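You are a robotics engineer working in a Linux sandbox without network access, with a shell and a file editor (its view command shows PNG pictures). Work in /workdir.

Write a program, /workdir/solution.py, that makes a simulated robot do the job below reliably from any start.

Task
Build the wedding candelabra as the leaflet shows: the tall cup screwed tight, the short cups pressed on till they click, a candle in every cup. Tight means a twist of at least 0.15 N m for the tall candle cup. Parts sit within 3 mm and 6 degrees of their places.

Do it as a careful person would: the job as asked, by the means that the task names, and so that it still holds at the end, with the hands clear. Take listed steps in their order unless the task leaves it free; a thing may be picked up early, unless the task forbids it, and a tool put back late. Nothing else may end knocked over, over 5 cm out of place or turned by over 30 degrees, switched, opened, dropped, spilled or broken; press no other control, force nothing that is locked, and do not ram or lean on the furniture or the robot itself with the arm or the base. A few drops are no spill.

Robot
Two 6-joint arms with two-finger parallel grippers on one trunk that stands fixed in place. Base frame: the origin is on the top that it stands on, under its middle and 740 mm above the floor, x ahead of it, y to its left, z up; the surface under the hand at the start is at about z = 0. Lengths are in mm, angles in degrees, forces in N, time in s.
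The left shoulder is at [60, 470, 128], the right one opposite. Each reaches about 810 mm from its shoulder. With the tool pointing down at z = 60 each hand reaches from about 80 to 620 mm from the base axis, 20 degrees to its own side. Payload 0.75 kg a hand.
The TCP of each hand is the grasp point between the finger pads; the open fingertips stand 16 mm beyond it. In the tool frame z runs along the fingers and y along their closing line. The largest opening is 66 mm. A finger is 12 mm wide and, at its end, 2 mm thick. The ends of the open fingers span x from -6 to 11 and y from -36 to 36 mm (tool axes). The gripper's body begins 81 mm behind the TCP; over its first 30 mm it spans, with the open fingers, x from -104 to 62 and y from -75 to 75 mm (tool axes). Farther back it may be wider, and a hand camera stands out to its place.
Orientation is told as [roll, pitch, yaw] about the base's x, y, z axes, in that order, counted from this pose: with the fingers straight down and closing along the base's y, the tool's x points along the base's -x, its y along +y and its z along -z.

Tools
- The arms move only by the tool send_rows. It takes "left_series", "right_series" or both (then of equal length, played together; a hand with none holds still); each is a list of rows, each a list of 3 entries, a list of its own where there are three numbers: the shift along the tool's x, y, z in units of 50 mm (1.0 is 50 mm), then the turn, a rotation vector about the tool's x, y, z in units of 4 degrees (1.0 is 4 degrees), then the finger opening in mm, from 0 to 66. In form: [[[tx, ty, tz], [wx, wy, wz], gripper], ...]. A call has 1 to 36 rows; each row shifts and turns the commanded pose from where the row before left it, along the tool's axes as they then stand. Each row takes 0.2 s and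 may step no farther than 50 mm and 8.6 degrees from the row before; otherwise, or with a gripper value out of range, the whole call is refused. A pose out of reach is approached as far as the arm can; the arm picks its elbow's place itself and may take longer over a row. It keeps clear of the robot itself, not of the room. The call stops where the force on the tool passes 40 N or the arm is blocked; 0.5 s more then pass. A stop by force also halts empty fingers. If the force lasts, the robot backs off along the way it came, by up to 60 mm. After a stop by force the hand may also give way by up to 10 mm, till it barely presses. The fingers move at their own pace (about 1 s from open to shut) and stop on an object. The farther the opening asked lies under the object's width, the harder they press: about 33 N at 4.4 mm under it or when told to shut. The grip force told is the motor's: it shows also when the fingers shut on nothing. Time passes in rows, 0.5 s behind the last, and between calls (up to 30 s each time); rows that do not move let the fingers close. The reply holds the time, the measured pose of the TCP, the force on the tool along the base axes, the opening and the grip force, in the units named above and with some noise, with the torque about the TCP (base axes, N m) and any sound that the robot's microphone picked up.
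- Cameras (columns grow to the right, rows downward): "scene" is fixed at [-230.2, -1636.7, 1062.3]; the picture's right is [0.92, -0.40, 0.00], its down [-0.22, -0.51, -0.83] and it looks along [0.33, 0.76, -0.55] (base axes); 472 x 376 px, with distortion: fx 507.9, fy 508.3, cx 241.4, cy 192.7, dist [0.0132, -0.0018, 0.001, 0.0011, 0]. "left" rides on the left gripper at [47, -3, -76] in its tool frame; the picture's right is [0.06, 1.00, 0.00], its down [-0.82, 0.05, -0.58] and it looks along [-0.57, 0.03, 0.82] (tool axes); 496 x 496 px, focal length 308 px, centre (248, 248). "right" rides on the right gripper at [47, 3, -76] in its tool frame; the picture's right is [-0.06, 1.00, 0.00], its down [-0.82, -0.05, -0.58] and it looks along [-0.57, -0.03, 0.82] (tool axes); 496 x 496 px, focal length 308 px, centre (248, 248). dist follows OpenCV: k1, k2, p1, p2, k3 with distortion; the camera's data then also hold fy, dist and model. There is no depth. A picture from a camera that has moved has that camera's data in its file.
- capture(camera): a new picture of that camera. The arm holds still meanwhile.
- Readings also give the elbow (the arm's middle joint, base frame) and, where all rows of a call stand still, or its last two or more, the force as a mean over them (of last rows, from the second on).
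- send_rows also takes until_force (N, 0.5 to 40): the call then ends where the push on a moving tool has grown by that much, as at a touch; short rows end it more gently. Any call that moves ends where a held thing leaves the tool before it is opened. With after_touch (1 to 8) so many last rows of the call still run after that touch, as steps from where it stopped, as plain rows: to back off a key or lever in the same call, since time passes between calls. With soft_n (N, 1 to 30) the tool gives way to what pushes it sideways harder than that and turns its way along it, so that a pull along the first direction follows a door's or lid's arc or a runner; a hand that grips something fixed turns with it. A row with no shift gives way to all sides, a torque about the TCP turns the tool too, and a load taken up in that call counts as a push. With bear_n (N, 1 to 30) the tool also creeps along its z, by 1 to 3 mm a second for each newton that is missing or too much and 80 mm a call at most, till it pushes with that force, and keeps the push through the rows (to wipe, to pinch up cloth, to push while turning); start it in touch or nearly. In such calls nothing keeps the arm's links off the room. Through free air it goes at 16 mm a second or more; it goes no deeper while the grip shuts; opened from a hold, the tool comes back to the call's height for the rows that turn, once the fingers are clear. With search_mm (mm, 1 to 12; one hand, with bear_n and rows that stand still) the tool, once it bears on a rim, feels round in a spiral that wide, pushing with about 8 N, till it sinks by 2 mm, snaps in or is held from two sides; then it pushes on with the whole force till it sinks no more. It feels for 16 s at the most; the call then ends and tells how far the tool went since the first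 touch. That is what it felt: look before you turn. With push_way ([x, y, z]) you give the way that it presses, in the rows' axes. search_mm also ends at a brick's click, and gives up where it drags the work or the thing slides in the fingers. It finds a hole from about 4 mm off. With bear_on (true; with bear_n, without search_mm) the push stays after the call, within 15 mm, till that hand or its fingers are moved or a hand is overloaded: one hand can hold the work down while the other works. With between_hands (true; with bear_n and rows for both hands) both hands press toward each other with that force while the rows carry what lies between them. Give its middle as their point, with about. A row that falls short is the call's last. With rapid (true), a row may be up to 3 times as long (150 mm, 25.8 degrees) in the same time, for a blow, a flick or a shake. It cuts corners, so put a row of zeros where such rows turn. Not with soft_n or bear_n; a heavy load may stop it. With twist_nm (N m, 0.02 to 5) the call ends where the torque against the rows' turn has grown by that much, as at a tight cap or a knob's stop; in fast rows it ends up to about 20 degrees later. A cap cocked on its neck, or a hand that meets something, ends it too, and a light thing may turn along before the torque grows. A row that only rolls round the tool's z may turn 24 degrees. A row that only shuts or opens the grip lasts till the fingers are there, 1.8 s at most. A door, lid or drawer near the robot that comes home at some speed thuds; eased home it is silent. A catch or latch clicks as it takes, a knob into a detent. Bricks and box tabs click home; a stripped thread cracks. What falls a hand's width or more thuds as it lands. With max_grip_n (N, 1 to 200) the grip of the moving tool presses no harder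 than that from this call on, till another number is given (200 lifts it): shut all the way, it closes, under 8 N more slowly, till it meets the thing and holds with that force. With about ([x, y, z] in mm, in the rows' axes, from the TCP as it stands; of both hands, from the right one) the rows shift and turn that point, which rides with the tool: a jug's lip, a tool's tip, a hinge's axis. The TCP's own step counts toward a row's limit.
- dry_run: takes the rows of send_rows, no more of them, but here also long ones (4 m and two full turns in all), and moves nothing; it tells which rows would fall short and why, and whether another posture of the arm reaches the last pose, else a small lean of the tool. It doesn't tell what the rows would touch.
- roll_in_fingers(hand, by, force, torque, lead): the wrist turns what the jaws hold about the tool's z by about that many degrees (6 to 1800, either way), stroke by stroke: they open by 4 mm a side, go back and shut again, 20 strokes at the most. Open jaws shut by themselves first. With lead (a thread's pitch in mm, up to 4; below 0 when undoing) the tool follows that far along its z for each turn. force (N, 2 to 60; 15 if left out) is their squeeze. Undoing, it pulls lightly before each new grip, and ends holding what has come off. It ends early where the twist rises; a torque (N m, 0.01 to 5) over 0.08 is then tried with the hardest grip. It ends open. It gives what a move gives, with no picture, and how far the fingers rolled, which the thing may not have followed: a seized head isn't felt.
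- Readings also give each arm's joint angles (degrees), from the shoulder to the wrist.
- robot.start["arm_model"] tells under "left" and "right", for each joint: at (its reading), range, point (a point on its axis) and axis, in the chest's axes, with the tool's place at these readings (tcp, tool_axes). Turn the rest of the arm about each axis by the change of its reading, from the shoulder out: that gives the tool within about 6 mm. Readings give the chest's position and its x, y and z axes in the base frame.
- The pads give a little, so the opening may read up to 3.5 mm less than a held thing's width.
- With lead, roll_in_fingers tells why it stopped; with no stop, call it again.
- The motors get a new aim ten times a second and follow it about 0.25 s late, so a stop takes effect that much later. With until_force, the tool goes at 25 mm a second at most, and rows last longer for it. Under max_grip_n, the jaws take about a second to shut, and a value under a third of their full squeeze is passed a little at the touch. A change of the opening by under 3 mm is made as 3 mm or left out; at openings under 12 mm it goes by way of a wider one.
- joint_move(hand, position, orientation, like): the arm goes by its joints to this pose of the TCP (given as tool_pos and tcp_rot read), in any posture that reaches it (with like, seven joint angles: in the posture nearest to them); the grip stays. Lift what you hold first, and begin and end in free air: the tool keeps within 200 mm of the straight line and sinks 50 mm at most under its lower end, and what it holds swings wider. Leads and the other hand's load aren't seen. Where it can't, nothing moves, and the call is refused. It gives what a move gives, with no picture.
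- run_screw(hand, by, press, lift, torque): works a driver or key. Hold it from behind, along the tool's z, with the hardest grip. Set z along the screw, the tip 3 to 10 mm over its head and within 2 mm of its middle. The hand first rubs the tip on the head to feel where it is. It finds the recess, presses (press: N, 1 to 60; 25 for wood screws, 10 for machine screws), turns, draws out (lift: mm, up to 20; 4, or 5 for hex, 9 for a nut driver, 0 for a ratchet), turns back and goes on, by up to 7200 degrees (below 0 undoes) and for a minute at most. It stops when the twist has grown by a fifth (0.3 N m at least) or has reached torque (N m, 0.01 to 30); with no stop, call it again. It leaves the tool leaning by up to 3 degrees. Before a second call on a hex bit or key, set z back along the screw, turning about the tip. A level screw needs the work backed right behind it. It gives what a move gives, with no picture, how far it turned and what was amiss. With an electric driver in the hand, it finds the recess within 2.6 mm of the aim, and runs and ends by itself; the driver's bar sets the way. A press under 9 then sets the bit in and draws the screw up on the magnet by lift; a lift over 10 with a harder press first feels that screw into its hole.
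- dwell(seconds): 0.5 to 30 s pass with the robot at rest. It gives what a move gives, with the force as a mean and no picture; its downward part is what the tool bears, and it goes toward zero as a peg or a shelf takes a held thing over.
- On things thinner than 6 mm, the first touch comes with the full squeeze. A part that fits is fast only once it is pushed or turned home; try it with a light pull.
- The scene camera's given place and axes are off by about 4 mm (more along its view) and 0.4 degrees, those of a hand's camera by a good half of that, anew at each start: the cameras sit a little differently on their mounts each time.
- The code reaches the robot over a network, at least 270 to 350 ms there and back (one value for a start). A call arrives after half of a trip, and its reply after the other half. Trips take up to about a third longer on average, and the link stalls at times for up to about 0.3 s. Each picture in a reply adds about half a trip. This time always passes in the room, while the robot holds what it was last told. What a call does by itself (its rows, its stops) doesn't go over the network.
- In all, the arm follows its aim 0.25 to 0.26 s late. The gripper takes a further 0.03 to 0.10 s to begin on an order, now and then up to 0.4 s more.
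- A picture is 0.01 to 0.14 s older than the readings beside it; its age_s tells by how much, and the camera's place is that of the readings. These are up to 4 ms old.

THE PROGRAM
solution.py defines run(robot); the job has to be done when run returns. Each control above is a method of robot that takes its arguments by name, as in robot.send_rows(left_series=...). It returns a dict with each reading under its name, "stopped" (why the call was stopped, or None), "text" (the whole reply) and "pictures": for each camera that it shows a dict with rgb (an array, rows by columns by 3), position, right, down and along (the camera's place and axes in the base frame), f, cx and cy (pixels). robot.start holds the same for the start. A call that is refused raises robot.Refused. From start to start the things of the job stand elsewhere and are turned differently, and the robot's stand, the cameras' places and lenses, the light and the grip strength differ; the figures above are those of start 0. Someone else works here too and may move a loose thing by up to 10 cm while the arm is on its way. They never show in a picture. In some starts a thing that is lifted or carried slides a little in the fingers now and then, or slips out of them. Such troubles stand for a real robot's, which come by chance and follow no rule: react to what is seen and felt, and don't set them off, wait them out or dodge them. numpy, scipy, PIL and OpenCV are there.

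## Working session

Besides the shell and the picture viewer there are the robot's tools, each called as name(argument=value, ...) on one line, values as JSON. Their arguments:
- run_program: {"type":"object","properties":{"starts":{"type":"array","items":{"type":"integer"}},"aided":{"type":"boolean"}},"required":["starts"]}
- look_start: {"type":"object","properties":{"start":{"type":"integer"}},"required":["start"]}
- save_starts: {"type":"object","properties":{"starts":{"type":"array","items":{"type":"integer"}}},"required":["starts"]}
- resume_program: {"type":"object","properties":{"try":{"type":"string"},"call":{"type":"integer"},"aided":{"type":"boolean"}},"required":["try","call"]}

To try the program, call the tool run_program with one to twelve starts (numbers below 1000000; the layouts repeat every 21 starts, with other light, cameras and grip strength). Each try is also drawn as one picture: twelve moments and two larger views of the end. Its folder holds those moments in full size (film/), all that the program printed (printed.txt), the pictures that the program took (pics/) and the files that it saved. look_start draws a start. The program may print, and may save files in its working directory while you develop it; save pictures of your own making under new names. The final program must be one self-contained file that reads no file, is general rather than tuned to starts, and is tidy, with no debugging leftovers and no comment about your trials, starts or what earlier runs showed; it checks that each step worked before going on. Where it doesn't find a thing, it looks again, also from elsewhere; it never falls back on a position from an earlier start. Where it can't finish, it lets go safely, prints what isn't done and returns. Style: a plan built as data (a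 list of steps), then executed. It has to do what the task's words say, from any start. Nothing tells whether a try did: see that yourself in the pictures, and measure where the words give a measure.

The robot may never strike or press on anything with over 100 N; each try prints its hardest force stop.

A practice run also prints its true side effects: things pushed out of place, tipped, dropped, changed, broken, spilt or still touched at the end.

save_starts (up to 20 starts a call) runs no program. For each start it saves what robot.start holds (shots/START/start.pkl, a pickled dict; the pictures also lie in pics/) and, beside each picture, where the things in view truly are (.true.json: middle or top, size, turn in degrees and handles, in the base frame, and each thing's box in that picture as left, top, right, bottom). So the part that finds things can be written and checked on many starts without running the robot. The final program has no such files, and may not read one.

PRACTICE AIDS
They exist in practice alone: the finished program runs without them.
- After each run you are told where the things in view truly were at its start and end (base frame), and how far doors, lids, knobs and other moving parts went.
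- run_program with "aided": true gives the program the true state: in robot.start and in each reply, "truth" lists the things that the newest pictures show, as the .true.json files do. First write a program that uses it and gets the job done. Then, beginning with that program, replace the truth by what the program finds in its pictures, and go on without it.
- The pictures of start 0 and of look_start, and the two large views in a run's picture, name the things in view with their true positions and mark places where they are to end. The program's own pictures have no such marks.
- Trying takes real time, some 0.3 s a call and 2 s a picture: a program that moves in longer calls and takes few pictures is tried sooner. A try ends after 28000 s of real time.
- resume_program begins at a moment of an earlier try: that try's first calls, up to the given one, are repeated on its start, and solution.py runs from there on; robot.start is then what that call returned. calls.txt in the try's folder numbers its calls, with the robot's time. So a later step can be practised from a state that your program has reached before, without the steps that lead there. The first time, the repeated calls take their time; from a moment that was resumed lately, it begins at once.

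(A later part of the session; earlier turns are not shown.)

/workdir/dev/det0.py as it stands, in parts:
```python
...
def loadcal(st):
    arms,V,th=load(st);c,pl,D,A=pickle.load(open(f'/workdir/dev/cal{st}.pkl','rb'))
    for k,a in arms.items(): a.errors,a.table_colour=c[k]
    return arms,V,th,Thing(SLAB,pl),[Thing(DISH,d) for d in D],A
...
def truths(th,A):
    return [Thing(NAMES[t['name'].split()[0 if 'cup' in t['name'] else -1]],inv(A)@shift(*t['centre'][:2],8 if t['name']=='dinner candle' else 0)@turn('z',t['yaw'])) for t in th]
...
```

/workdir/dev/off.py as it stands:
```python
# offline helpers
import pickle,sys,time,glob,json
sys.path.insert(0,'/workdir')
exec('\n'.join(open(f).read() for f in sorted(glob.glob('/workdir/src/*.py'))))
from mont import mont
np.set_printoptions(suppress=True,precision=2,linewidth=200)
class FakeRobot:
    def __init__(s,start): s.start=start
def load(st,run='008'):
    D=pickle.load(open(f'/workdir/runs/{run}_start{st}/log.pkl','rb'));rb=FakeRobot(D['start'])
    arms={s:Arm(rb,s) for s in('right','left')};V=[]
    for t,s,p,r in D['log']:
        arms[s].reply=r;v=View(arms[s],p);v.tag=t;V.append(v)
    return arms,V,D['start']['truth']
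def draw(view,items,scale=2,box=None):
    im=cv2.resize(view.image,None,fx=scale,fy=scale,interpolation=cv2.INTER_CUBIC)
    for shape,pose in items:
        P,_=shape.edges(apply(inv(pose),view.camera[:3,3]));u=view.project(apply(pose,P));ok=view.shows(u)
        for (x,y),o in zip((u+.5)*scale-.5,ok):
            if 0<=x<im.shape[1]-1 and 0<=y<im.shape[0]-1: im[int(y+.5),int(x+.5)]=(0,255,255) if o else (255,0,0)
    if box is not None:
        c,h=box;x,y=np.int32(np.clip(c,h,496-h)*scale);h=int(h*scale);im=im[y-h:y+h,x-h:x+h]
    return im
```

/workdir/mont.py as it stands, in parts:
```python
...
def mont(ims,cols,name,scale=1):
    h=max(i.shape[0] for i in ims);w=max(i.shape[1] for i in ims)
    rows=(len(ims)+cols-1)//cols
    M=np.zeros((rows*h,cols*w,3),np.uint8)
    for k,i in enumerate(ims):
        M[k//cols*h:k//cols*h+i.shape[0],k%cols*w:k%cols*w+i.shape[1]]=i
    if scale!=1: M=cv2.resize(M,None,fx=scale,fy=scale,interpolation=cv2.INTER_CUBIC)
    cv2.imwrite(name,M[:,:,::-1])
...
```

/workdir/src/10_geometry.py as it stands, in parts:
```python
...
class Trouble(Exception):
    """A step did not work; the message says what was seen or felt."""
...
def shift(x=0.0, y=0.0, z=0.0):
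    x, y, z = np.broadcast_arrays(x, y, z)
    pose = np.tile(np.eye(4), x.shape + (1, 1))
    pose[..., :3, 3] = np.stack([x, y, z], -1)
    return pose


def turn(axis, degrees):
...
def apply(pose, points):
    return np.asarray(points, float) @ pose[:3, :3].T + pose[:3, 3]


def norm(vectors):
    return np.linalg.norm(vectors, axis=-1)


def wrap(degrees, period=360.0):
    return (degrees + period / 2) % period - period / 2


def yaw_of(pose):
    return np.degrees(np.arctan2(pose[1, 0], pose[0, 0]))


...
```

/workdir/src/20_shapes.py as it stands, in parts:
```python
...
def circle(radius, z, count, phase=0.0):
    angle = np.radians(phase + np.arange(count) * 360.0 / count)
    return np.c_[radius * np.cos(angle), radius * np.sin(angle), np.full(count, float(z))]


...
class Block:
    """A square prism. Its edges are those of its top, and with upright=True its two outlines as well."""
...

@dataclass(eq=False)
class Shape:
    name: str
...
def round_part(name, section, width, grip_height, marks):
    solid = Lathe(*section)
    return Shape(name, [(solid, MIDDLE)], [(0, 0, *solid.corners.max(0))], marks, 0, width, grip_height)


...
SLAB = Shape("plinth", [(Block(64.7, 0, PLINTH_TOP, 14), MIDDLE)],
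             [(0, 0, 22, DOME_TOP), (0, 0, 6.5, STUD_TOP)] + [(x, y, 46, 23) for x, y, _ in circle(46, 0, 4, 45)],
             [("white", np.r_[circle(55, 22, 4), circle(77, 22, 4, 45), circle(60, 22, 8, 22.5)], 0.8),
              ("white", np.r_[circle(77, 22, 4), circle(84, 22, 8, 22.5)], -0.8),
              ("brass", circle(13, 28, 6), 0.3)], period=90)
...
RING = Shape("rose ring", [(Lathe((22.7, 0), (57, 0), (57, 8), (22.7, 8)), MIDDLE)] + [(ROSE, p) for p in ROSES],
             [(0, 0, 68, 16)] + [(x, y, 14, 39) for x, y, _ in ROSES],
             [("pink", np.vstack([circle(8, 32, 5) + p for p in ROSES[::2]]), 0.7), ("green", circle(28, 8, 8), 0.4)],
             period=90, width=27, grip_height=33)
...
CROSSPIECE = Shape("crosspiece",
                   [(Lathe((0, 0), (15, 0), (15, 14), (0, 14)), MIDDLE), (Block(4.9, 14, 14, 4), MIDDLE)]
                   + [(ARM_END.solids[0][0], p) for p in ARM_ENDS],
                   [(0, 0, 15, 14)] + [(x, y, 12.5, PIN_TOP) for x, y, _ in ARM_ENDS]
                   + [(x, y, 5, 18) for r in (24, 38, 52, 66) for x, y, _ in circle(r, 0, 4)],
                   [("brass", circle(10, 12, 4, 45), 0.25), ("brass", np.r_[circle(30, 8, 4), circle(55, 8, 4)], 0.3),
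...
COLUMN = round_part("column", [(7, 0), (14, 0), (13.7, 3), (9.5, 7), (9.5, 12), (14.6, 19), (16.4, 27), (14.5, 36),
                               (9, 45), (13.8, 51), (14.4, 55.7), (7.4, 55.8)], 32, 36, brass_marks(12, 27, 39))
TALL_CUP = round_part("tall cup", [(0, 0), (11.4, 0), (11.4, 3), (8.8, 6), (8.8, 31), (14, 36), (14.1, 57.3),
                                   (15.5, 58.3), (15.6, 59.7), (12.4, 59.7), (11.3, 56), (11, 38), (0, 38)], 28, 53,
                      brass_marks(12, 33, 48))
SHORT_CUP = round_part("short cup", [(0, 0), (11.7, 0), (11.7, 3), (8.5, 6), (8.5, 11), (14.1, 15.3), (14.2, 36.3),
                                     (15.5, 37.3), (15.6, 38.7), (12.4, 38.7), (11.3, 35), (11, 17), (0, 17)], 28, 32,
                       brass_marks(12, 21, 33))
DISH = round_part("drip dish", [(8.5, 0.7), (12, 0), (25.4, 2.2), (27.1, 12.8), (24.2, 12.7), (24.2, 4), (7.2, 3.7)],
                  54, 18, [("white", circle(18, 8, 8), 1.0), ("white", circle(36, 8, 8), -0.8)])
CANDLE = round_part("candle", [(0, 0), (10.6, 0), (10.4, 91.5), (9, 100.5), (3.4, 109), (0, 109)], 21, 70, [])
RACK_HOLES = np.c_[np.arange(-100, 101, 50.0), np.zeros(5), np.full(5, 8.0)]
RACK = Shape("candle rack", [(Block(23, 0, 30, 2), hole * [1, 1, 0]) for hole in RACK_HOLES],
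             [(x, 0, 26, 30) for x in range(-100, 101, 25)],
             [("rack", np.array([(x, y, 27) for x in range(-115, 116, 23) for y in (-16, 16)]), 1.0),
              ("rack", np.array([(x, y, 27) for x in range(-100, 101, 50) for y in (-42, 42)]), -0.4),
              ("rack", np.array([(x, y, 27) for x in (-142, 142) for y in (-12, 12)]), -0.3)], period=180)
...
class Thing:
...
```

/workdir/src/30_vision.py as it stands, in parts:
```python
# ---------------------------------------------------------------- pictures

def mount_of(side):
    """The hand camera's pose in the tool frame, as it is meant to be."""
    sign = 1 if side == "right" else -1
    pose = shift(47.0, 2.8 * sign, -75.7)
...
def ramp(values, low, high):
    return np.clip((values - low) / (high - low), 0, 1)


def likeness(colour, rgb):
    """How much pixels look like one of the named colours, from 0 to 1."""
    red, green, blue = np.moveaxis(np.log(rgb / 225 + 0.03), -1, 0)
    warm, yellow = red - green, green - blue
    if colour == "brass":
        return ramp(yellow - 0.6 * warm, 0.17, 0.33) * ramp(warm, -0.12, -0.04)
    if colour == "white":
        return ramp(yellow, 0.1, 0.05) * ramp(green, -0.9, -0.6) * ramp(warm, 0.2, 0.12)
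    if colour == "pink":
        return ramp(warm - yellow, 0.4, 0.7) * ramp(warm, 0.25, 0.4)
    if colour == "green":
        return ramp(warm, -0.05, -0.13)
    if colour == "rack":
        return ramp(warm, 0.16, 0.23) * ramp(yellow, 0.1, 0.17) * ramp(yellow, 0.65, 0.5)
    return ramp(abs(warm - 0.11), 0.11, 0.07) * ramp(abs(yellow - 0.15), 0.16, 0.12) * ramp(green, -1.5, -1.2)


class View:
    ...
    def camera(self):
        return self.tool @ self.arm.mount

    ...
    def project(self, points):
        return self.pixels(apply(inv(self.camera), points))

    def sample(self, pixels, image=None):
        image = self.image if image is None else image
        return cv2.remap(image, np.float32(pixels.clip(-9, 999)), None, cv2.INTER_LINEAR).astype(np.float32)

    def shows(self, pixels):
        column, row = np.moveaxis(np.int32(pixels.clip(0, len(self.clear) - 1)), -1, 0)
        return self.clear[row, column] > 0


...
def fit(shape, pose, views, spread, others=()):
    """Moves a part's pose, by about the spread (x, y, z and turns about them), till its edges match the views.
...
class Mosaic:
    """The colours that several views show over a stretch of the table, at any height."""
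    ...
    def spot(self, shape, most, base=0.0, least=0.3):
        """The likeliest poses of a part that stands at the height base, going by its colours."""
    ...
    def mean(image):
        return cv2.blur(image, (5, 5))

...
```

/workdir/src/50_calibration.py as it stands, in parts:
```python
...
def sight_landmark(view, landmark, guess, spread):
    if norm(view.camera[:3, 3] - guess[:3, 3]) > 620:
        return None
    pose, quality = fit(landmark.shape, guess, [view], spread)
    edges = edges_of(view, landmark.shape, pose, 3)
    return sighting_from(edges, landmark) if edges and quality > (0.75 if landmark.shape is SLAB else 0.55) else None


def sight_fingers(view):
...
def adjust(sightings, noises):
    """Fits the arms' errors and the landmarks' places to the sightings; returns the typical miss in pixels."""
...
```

View /workdir/view/leaf.png

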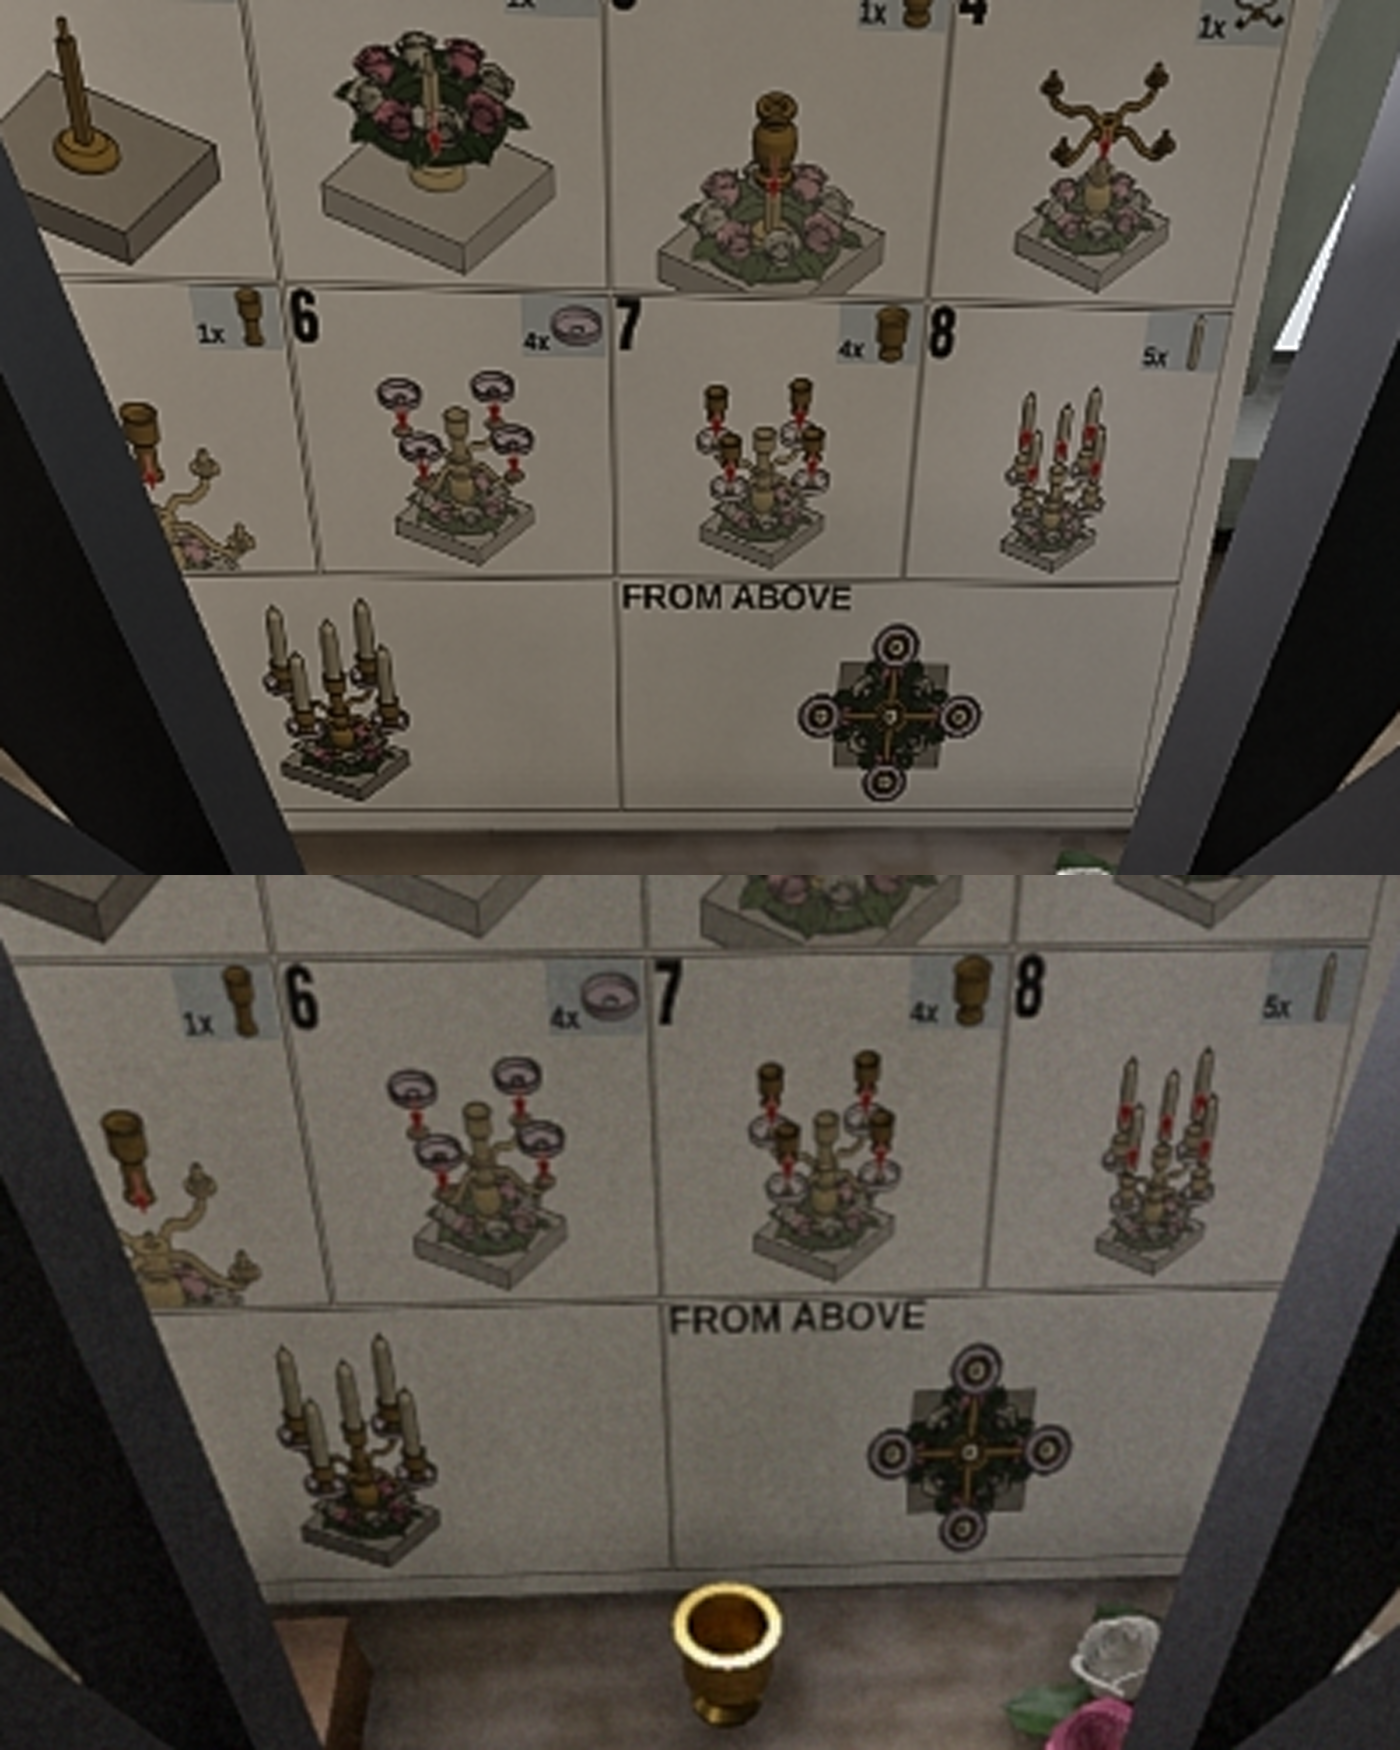

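```bash
cd /workdir && cat > dev/v1.py <<'E'
exec(open('/workdir/dev/off.py').read())
arms,V,th=load(13)
ims=[v.image for v in V if v.tag=='st'][:15]
mont(ims,5,'view/a.png',0.6)
E
OMP_NUM_THREADS=1 python3 dev/v1.py; cat mont.py; cat dev/tail_servo.py
```

```text
import pickle,sys,numpy as np,cv2
def mont(ims,cols,name,scale=1):
    h=max(i.shape[0] for i in ims);w=max(i.shape[1] for i in ims)
    rows=(len(ims)+cols-1)//cols
    M=np.zeros((rows*h,cols*w,3),np.uint8)
    for k,i in enumerate(ims):
        M[k//cols*h:k//cols*h+i.shape[0],k%cols*w:k%cols*w+i.shape[1]]=i
    if scale!=1: M=cv2.resize(M,None,fx=scale,fy=scale,interpolation=cv2.INTER_CUBIC)
    cv2.imwrite(name,M[:,:,::-1])
if __name__=='__main__':
    for cam in ['scene','right']:
      for part in range(2):
        ims=[]
        for s in range(part*10,part*10+10):
            d=pickle.load(open(f'shots/{s}/start.pkl','rb'))
            im=d['pictures'][cam]['rgb'].copy()
            cv2.putText(im,str(s),(5,20),0,0.7,(255,255,0),2)
            ims.append(im)
        mont(ims,4,f'view/{cam}{part}.png')
import pickle
np.set_printoptions(suppress=True,precision=1,linewidth=200,floatmode='fixed')
def station(side,az,r,tilt,z=265): return shift(*SHOULDER[side][:2])@turn('z',az)@shift(r,0,z)@tool_axes(0,tilt)
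def run(robot):
    a=Arm(robot,'right');f=open('out.txt','w');side='right'
    def line(T,step=30):
        d=untwist(inv(a.command)@T);n=int(np.ceil(max(norm(d[:3])/step,norm(d[3:])/7,1e-6)));return [between(a.command,T,(i+1)/n) for i in range(n)]
    def err(G):
        tip=shift(z=40);d=(a.reading@tip)[:3,3]-(G@tip)[:3,3];az=inverse(side,G)[0];return apply(turn('z',-np.degrees(az)),d)
    J=lambda T:inverse(side,T);F=lambda q:forward(side,q)
    for az,r,tilt in[(5,480,15),(-10,350,15)]:
        G=station(side,az,r,tilt,190);qG=J(G);a.send(line(shift(z=30)@G))
        print('pose',az,r,file=f)
        # A: repeated approach from above with a sideways component in all joints
        for name,back,n in(('up20 fast',0,2),('up20 slow',0,8),('up20+j fast',1,2),('up20+j slow',1,8)):
            lag=np.zeros(6);E=[]
            for i in range(5):
                q0=J(shift(z=20)@G)+lag+back*np.radians([1,0,0,1.5,0,1.5]);q1=qG+lag
                a.send([F(q0)]*3+[F(q0+(q1-q0)*(k+1)/n) for k in range(n)]);E.append(err(G));lag+=qG-J(a.reading)
            print(name,*E,file=f)
        # C: decaying dither
        for amp,per in((1.2,2),(1.2,4),(2.,2)):
            lag=np.zeros(6);E=[]
            for i in range(5):
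                N=16;a.send([F(qG+lag+np.radians(amp)*np.array([.6,1,-1,1,1,1])*(1-(k+1)/N)*(1 if k%per<per/2 else -1)) for k in range(N)]);E.append(err(G));lag+=qG-J(a.reading)
            print('dither',amp,per,*E,file=f)
        # descents in steps after a dithered start
        for name,step,gain,amp in(('step3 g0',3,0,0),('step3 g.5',3,.5,0),('step3 dith',3,.7,1.),('step6 g.7',6,.7,0)):
            H=shift(z=24)@G;lg=lag.copy();E=[]
            for i in range(3):
                N=16;a.send([F(J(H)+lg+np.radians(1.5)*np.array([.6,1,-1,1,1,1])*(1-(k+1)/N)*(-1)**k) for k in range(N)]);e=J(H)-J(a.reading);lg+=e*(i<2)
            E.append(err(H))
            for i in range(24//step):
                H=shift(z=-step)@H;N=6 if amp else 1
                a.send([F(J(H)+lg+np.radians(amp)*np.array([0,1,-1,0,1,0])*(1-(k+1)/N)*(-1)**k) for k in range(N)]);E.append(err(H));lg+=gain*(J(H)-J(a.reading))*[0,1,1,0,1,0]
            print(name,*E,file=f)
    f.close()
```

View /workdir/view/a.png

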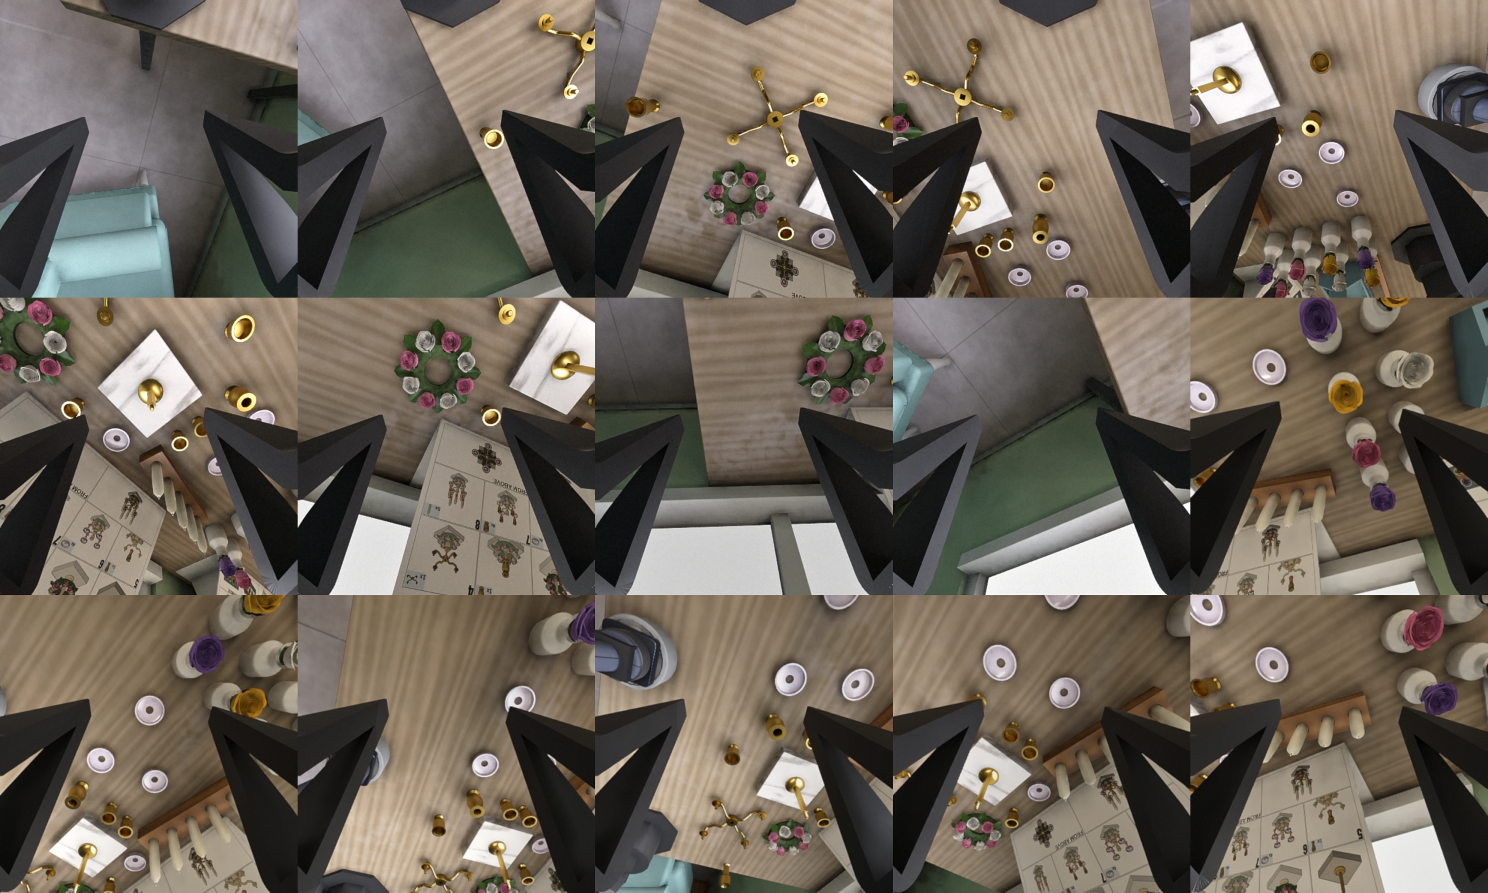

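```bash
cd /workdir && cat >> src/50_calibration.py <<'E'


def calibrate(views, plinth):
    """Finds both arms' errors from all that the views show of the plinth and the dishes."""
    own = [[view for view in views if view.arm is arm] for arm in dict.fromkeys(view.arm for view in views)]
    fingers = [sight_fingers(view) for some in own for view in some[::4]]
    sightings = []
    for view in views:
        for guess, _ in Mosaic([view], plinth.xy - 170, plinth.xy + 170).spot(SLAB, 1, least=0.45):
            odd = yaw_of(plinth.pose) - yaw_of(guess)
            sightings.append(sight_landmark(view, plinth, guess @ turn("z", odd - wrap(odd, 90)), (2, 2, 10, 3, 3, 2)))
    sightings = [s for s in sightings if s]
    if len(sightings) < 4:
        raise Trouble("the plinth is not seen clearly enough")
    adjust(sightings + fingers, (10, 3, 1, 0.4))
    landmarks = [plinth]
    for some in own:
        for pose, _ in Mosaic(some, TABLE_LOW, TABLE_HIGH).spot(DISH, 8, least=0.4):
            new = all(norm(pose[:2, 3] - mark.xy) > (85 if mark is plinth else 40) for mark in landmarks)
            if new and sum(fit(DISH, pose, [view], (4, 4, 0, 0, 0, 0))[1] > 0.6 for view in some) >= 2:
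                landmarks.append(Thing(DISH, pose))
    for spread in (4, 1.5):
        sightings = [sight_landmark(view, mark, mark.pose, (spread, spread, spread / 3, 0.2, 0.2, 0.5 * (mark is plinth)))
                     for view in views for mark in landmarks]
        miss = adjust([s for s in sightings if s] + fingers, (1, 0.4))
    if miss > 0.6:
        raise Trouble("the pictures do not agree with one another")
E
python3 - <<'E'
import re
s=open('/workdir/src/30_vision.py').read()
s=s.replace('''# ---------------------------------------------------------------- pictures
''','''# ---------------------------------------------------------------- pictures

TABLE_LOW, TABLE_HIGH = np.array([-20.0, -800.0]), np.array([660.0, 300.0])

''')
open('/workdir/src/30_vision.py','w').write(s)
E
cat > dev/det1.py <<'E'
exec(open('/workdir/dev/det0.py').read().rsplit('\nif __'+'name__',1)[0])
def nearest_views(views, shape, pose, most=6):
    ends = apply(pose, [[0, 0, 0], [0, 0, shape.height]])
    shown = [view for view in views if view.shows(view.project(ends)).all()]
    return sorted(shown, key=lambda view: norm(view.camera[:3, 3] - ends[0]))[:most]
for st in map(int,sys.argv[1:]):
    arms,V,th,pl,D,A=loadcal(st);T=truths(th,A);t0=time.time()
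    M=Mosaic(V,TABLE_LOW,TABLE_HIGH)
    def tr(p):
        t=min(T,key=lambda t:norm(t.xy-p[:2,3]));d=norm(t.xy-p[:2,3]);return '%s %.1f'%(t.shape.name[:5],d) if d<15 else 'none(%d,%d)'%tuple(p[:2,3])
    print('start',st)
    for sh,n in((RING,2),(CROSSPIECE,2),(DISH,7)):
        o=[]
        for p,sc in M.spot(sh,n,least=.25):
            p,q=fit(sh,p,nearest_views(V,sh,p),(3,3,0,0,0,3 if sh.period else 0));o.append('%.2f/%.2f %s'%(sc,q,tr(p)))
        print(' ',sh.name,' | '.join(o))
    o=[]
    for p,sc in M.spot(SHORT_CUP,12,least=.25):
        R=[fit(sh,p,nearest_views(V,sh,p),(4,4,0,0,0,0)) for sh in(SHORT_CUP,TALL_CUP,COLUMN)];k=np.argmax([r[1] for r in R])
        o.append('%.2f/'%sc+','.join('%d'%(r[1]*100) for r in R)+' '+tr(R[k][0]))
    print('  brass',' | '.join(o))
    for p,sc in M.spot(RACK,2,least=.2):
        o=[]
        for h in RACK_HOLES:
            g=p@shift(*h);g,q=fit(CANDLE,g,nearest_views(V,CANDLE,g),(5,5,0,0,0,0));o.append('%.2f %s'%(q,tr(g)))
        print('  rack %.2f'%sc,tr(p),' | '.join(o))
    print('  t %.1f'%(time.time()-t0))
E
(OMP_NUM_THREADS=1 python3 dev/det1.py 0 1 3 11 > /tmp/a.txt 2>&1 & OMP_NUM_THREADS=1 python3 dev/det1.py 13 16 18 > /tmp/b.txt 2>&1; wait); cat /tmp/a.txt /tmp/b.txt
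```

```text
start 0
  rose ring 0.80/0.59 rose  1.1 | 0.42/0.20 none(400,-464)
  crosspiece 0.80/0.78 cross 1.3 | 0.39/0.13 none(414,-97)
  drip dish 0.96/0.95 drip  0.8 | 0.93/0.90 drip  0.3 | 0.93/0.96 drip  0.1 | 0.92/0.96 drip  0.2 | 0.57/0.13 none(317,-371) | 0.53/0.15 none(400,-368) | 0.52/0.14 none(314,-303)
  brass 0.99/90,31,27 none(152,-32) | 0.99/84,41,37 short 0.6 | 0.95/37,38,77 colum 1.8 | 0.93/80,37,27 none(469,-352) | 0.92/34,29,37 plint 5.8 | 0.92/34,55,34 tall  0.7 | 0.83/90,41,33 short 1.3 | 0.80/28,26,26 none(200,-587) | 0.80/29,26,32 none(198,-470) | 0.76/26,21,19 none(314,-460) | 0.72/27,24,21 none(321,-579) | 0.69/26,26,33 cross 2.7
  rack 0.59 none(412,-104) 0.31 none(420,-201) | 0.26 none(419,-160) | 0.20 none(414,-99) | 0.24 none(415,-53) | 0.25 none(415,-7)
  rack 0.25 none(391,-233) 0.32 plint 11.2 | 0.09 none(361,-275) | 0.16 none(402,-228) | 0.38 none(423,-190) | 0.71 candl 0.4
  t 9.4
start 1
  rose ring 0.79/0.61 rose  0.5 | 0.41/0.21 none(411,-265)
  crosspiece 0.83/0.78 cross 1.1 | 0.39/0.24 none(248,-24)
  drip dish 0.95/0.94 drip  0.4 | 0.95/0.94 drip  0.5 | 0.95/0.93 drip  0.2 | 0.82/0.89 drip  0.5 | 0.54/0.15 none(20,-781) | 0.54/0.14 none(336,-168) | 0.51/0.13 none(331,-90)
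  brass 0.99/86,43,45 none(159,-44) | 0.96/84,40,37 none(99,-51) | 0.95/84,36,30 short 0.7 | 0.95/87,35,32 short 0.6 | 0.93/38,37,69 colum 1.5 | 0.92/35,28,39 plint 5.9 | 0.87/43,82,43 tall  0.4 | 0.79/35,29,35 none(219,-259) | 0.79/30,26,28 none(198,-377) | 0.78/31,24,25 none(318,-393) | 0.75/42,31,34 cross 11.3 | 0.72/28,24,28 none(336,-269)
  rack 0.61 none(397,103) 0.30 none(391,6) | 0.24 none(396,47) | 0.30 none(405,98) | 0.26 none(412,144) | 0.18 none(399,206)
  rack 0.47 none(409,139) 0.80 candl 0.2 | 0.38 none(411,87) | 0.27 none(412,144) | 0.10 none(401,186) | 0.12 none(404,237)
  t 9.2
start 3
  rose ring 0.79/0.66 rose  0.9 | 0.42/0.18 none(405,-315)
  crosspiece 0.83/0.82 cross 0.8 | 0.31/0.31 none(132,-270)
  drip dish 0.93/0.95 drip  0.7 | 0.91/0.93 drip  0.6 | 0.91/0.90 drip  0.4 | 0.83/0.90 drip  0.1 | 0.60/0.28 none(51,-782) | 0.57/0.11 none(638,-367) | 0.54/0.15 none(297,-214)
  brass 0.99/83,34,33 none(205,-189) | 0.99/88,44,41 short 0.5 | 0.93/88,39,38 none(286,144) | 0.92/33,27,34 plint 5.3 | 0.91/90,39,35 short 1.1 | 0.88/46,84,49 tall  0.8 | 0.88/27,30,74 colum 1.5 | 0.81/32,22,24 none(204,-454) | 0.77/30,24,25 none(313,-426) | 0.76/30,25,31 none(185,-344) | 0.75/26,28,28 cross 4.0 | 0.73/28,21,23 none(294,-316)
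  rack 0.55 none(373,52) 0.20 none(391,-42) | 0.24 none(381,3) | 0.29 none(369,59) | 0.23 none(355,101) | 0.87 candl 0.9
  rack 0.23 none(379,-80) 0.29 none(351,-176) | 0.05 none(361,-126) | 0.14 none(379,-86) | 0.33 none(402,-25) | 0.78 candl 0.5
  t 9.7
start 11
  rose ring 0.81/0.63 rose  0.6 | 0.44/0.25 none(375,-253)
  crosspiece 0.87/0.88 cross 0.3 | 0.40/0.21 none(338,118)
  drip dish 0.96/0.95 drip  0.2 | 0.95/0.96 drip  0.4 | 0.94/0.95 drip  0.3 | 0.94/0.97 drip  0.2 | 0.57/0.20 none(41,-778) | 0.55/0.14 none(366,-173) | 0.55/0.10 none(-2,-717)
  brass 0.96/91,45,44 short 0.6 | 0.96/91,41,41 none(291,17) | 0.95/90,39,35 short 0.4 | 0.94/93,43,37 none(337,120) | 0.94/36,30,76 colum 0.6 | 0.93/52,87,59 tall  1.1 | 0.92/37,32,39 plint 5.9 | 0.78/37,33,34 none(195,-147) | 0.77/37,30,33 none(220,-318) | 0.77/32,23,25 none(129,-257) | 0.75/32,25,26 none(291,-219) | 0.75/41,35,40 cross 2.2
  rack 0.55 none(412,82) 0.21 none(441,-18) | 0.37 none(432,24) | 0.23 none(415,82) | 0.28 none(408,124) | 0.34 none(395,176)
  rack 0.24 none(415,-50) 0.18 none(378,-143) | 0.16 none(402,-99) | 0.15 none(417,-56) | 0.27 none(439,-2) | 0.77 candl 0.2
  t 9.2
start 13
  rose ring 0.82/0.68 rose  0.5 | 0.42/0.23 none(403,-264)
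  crosspiece 0.84/0.89 cross 0.4 | 0.49/0.20 short 5.9
  drip dish 0.93/0.95 drip  0.2 | 0.93/0.95 drip  0.4 | 0.90/0.95 drip  0.4 | 0.85/0.91 drip  0.1 | 0.58/0.24 none(49,-785) | 0.56/0.16 none(315,-172) | 0.55/0.09 none(0,-711)
  brass 0.97/26,30,69 colum 1.2 | 0.96/46,82,52 none(349,-532) | 0.95/91,41,38 none(199,-113) | 0.94/93,36,33 short 0.4 | 0.94/92,36,31 short 0.1 | 0.91/37,32,39 plint 6.0 | 0.89/95,42,38 short 0.8 | 0.82/31,26,25 none(225,-381) | 0.79/42,33,31 none(221,-259) | 0.76/38,29,38 cross 2.3 | 0.74/31,21,22 none(346,-371) | 0.73/34,28,25 none(331,-257)
  rack 0.63 none(433,97) 0.24 none(423,-8) | 0.18 none(421,44) | 0.20 none(433,102) | 0.22 none(448,138) | 0.10 none(448,193)
  rack 0.55 candl 7.0 0.79 candl 0.4 | 0.70 candl 0.1 | 0.72 candl 0.3 | 0.71 candl 1.0 | 0.78 candl 0.6
  t 9.8
start 16
  rose ring 0.80/0.56 rose  0.9 | 0.41/0.15 none(409,-261)
  crosspiece 0.84/0.79 cross 0.4 | 0.35/0.17 none(462,-70)
  drip dish 0.89/0.87 drip  0.2 | 0.87/0.90 drip  0.4 | 0.84/0.96 drip  0.1 | 0.68/0.97 drip  0.5 | 0.57/0.06 none(40,-778) | 0.56/0.20 none(-2,-727) | 0.55/0.10 none(314,-160)
  brass 0.96/46,78,51 tall  0.2 | 0.94/90,44,37 none(176,19) | 0.92/30,25,35 plint 5.5 | 0.90/77,32,31 short 0.1 | 0.88/22,27,62 colum 1.6 | 0.88/79,32,26 short 0.8 | 0.83/84,29,24 none(461,-73) | 0.83/26,21,17 none(235,-378) | 0.80/35,28,34 cross 2.8 | 0.74/28,20,21 none(294,-226) | 0.73/33,26,24 none(349,-326) | 0.70/30,23,23 none(189,-272)
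  rack 0.49 none(355,103) 0.22 none(395,14) | 0.38 none(385,57) | 0.19 none(359,108) | 0.21 none(339,156) | 0.18 none(315,196)
  rack 0.45 none(373,76) 0.12 none(419,-11) | 0.27 none(401,38) | 0.26 none(380,81) | 0.25 none(360,116) | 0.09 none(330,164)
  t 9.7
start 18
  rose ring 0.78/0.70 rose  1.6 | 0.41/0.26 none(297,-294)
  crosspiece 0.88/0.87 cross 0.6 | 0.54/0.24 none(190,-56)
  drip dish 0.96/0.94 drip  0.2 | 0.95/0.96 drip  0.5 | 0.92/0.96 drip  0.2 | 0.81/0.96 drip  0.3 | 0.54/0.14 none(282,-180) | 0.54/0.19 none(26,-777) | 0.53/0.25 none(32,3)
  brass 0.99/94,42,41 none(167,9) | 0.98/91,43,39 none(202,-69) | 0.96/91,46,44 short 0.3 | 0.96/92,38,37 short 0.7 | 0.93/34,32,39 plint 5.7 | 0.89/31,26,70 colum 0.6 | 0.87/44,89,45 tall  0.7 | 0.78/35,35,34 none(122,-165) | 0.78/40,32,36 cross 3.3 | 0.77/39,31,32 none(183,-273) | 0.77/33,25,28 none(25,-241) | 0.75/34,21,26 none(86,-339)
  rack 0.55 candl 5.3 0.82 candl 0.6 | 0.76 candl 0.2 | 0.86 candl 0.5 | 0.88 candl 0.9 | 0.89 candl 0.4
  rack 0.52 none(343,100) 0.25 none(342,-7) | 0.20 none(346,52) | 0.09 none(341,106) | 0.10 none(345,149) | 0.11 none(352,195)
  t 9.5
```

```bash
cd /workdir && cat > dev/v2.py <<'E'
exec(open('/workdir/dev/det0.py').read().rsplit('\nif __'+'name__',1)[0])
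ims=[]
for st in(0,3,11,18):
    arms,V,th,pl,D,A=loadcal(st);T=truths(th,A);C=[t for t in T if t.shape is CANDLE];mid=np.mean([c.pose[:3,3] for c in C],0)+[0,0,40]
    vs=sorted([v for v in V if v.shows(v.project(mid)) and v.tag!='st2'],key=lambda v:norm(v.camera[:3,3]-mid))
    for v in vs[:3]: ims.append(draw(v,[],2,(v.project(mid),110)))
    L=[]
    for c in C:
        for v in V:
            P=apply(c.pose,[[0,0,z] for z in(40,60,80)]);u=v.project(P)
            if v.shows(u).all() and norm(v.camera[:3,3]-P[0])<520: L.append(v.sample(u[None])[0])
    L=np.log(np.vstack(L)/225+.03);print(st,len(L),*np.percentile(np.c_[L[:,0]-L[:,1],L[:,1]-L[:,2],L[:,1]],[10,50,90],axis=0).T)
    L=[]
    for v in V:
        P=apply(D[0].pose,circle(40,0,12));u=v.project(P);L.append(v.sample(u[None])[0][v.shows(u)])
    L=np.log(np.vstack(L)/225+.03);print(' wood',len(L),*np.percentile(np.c_[L[:,0]-L[:,1],L[:,1]-L[:,2],L[:,1]],[10,50,90],axis=0).T)
mont(ims,4,'view/a.png',0.8)
E
OMP_NUM_THREADS=1 python3 dev/v2.py
```

```text
0 291 [0.06 0.07 0.1 ] [0.17 0.19 0.22] [-0.94 -0.54 -0.29]
 wood 268 [0.04 0.11 0.14] [0.02 0.15 0.18] [-0.7  -0.35 -0.09]
3 288 [0.03 0.05 0.09] [0.12 0.15 0.19] [-0.81 -0.51 -0.3 ]
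 wood 210 [0.03 0.09 0.13] [0.01 0.12 0.14] [-0.5  -0.37 -0.14]
11 294 [0.04 0.08 0.1 ] [0.16 0.18 0.21] [-0.89 -0.45 -0.25]
 wood 225 [0.09 0.12 0.13] [0.1  0.15 0.17] [-0.66 -0.48 -0.31]
18 309 [0.04 0.06 0.1 ] [0.11 0.15 0.19] [-0.7  -0.48 -0.28]
 wood 298 [0.1  0.11 0.15] [0.11 0.16 0.18] [-0.79 -0.66 -0.49]
```

View /workdir/view/a.png

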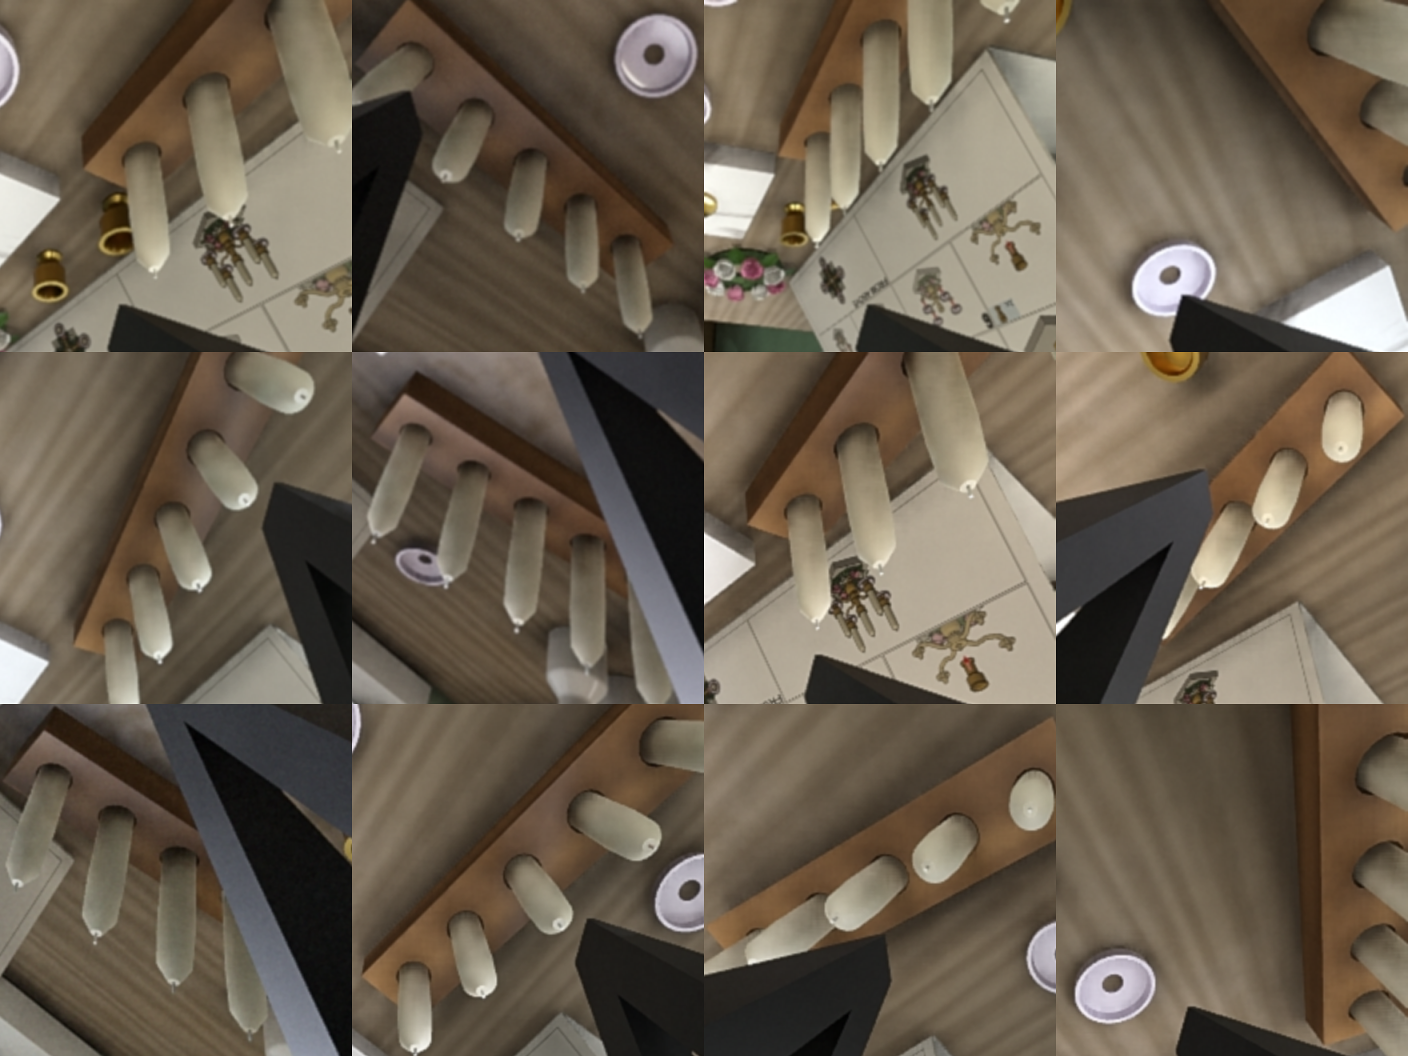

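```bash
cd /workdir && python3 - <<'E'
s=open('src/30_vision.py').read()
s=s.replace('''    if colour == "rack":
        return ramp(warm, 0.16, 0.23) * ramp(yellow, 0.1, 0.17) * ramp(yellow, 0.65, 0.5)
''','''    if colour == "wax":
        return ramp(yellow - warm, 0.03, 0.1) * ramp(yellow, 0.33, 0.26) * ramp(warm, 0.15, 0.11) * ramp(warm, -0.05, 0.0)
''')
open('src/30_vision.py','w').write(s)
s=open('src/20_shapes.py').read()
a=s.index('CANDLE = round_part');b=s.index('@dataclass(eq=False)\nclass Thing')
s=s[:a]+'''CANDLE = round_part("candle", [(0, 0), (10.6, 0), (10.4, 91.5), (9, 100.5), (3.4, 109), (0, 109)], 21, 75,
                    [("wax", circle(3, z, 4), 0.34) for z in (37, 62, 87)]
                    + [("wax", circle(25, z, 8), -0.3) for z in (37, 62, 87)])
RACK_FLOOR = 8.0
RACK = Shape("candle rack", [(Block(25, 0, 30, 2), np.array([x, 0.0, 0.0])) for x in range(-100, 101, 50)],
             [(x, 0, 29, 30) for x in range(-100, 101, 25)], period=180)


'''+s[b:]
open('src/20_shapes.py','w').write(s)
E
cat > dev/det2.py <<'E'
exec(open('/workdir/dev/det1.py').read().split('for st in map')[0])
for st in map(int,sys.argv[1:]):
    arms,V,th,pl,D,A=loadcal(st);T=truths(th,A);t0=time.time()
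    M=Mosaic(V,TABLE_LOW,TABLE_HIGH)
    def tr(p):
        t=min(T,key=lambda t:norm(t.xy-p[:2,3]));d=norm(t.xy-p[:2,3]);return '%s %.1f'%(t.shape.name[:5],d) if d<15 else 'x'
    o=[]
    for p,sc in M.spot(CANDLE,12,base=8,least=.1):
        g,q=fit(CANDLE,p,nearest_views(V,CANDLE,p),(5,5,0,0,0,0));o.append('%d/%d %s'%(sc*100,q*100,tr(g)))
    print(st,' | '.join(o))
E
(OMP_NUM_THREADS=1 python3 dev/det2.py 0 1 3 11 > /tmp/a.txt 2>&1 & OMP_NUM_THREADS=1 python3 dev/det2.py 13 16 18 > /tmp/b.txt 2>&1; wait); cat /tmp/a.txt /tmp/b.txt
```

```text
0 57/78 candl 0.2 | 50/75 candl 0.5 | 49/76 candl 0.3 | 47/71 candl 0.3 | 46/22 x | 44/74 candl 0.3 | 39/27 x | 39/37 x | 37/5 x | 36/19 x | 34/33 x | 34/24 x
1 63/83 candl 0.6 | 61/84 candl 0.3 | 55/73 candl 0.6 | 49/73 candl 0.1 | 45/77 candl 0.4 | 29/12 x | 26/13 x | 25/30 x | 23/29 x | 22/21 x | 20/47 x | 19/22 x
3 62/87 candl 0.9 | 52/76 candl 0.8 | 49/77 candl 0.7 | 46/78 candl 0.5 | 45/2 x | 39/77 candl 0.3 | 37/22 x | 36/6 x | 34/19 x | 34/3 x | 33/8 x | 32/11 x
11 65/88 candl 0.8 | 62/77 candl 0.7 | 57/71 candl 0.4 | 56/74 candl 0.1 | 54/77 candl 0.2 | 28/18 x | 26/20 x | 26/35 x | 22/26 x | 22/20 x | 21/29 x | 20/23 x
13 63/77 candl 0.6 | 59/79 candl 0.4 | 58/74 candl 0.4 | 57/72 candl 0.3 | 57/70 candl 1.0 | 25/27 x | 25/15 x | 25/12 x | 23/16 x | 22/14 x | 22/19 x | 22/26 x
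16 36/80 candl 0.7 | 36/90 candl 0.8 | 35/90 candl 0.5 | 29/82 candl 0.7 | 28/77 candl 0.2 | 25/18 x | 23/27 x | 22/17 x | 22/18 x | 19/25 x | 19/16 x | 19/30 x
18 55/89 candl 0.4 | 53/87 candl 0.9 | 48/86 candl 0.5 | 42/75 candl 0.2 | 40/81 candl 0.6 | 28/3 x | 27/6 x | 26/12 x | 26/9 x | 24/16 x | 23/14 x | 23/1 x
```

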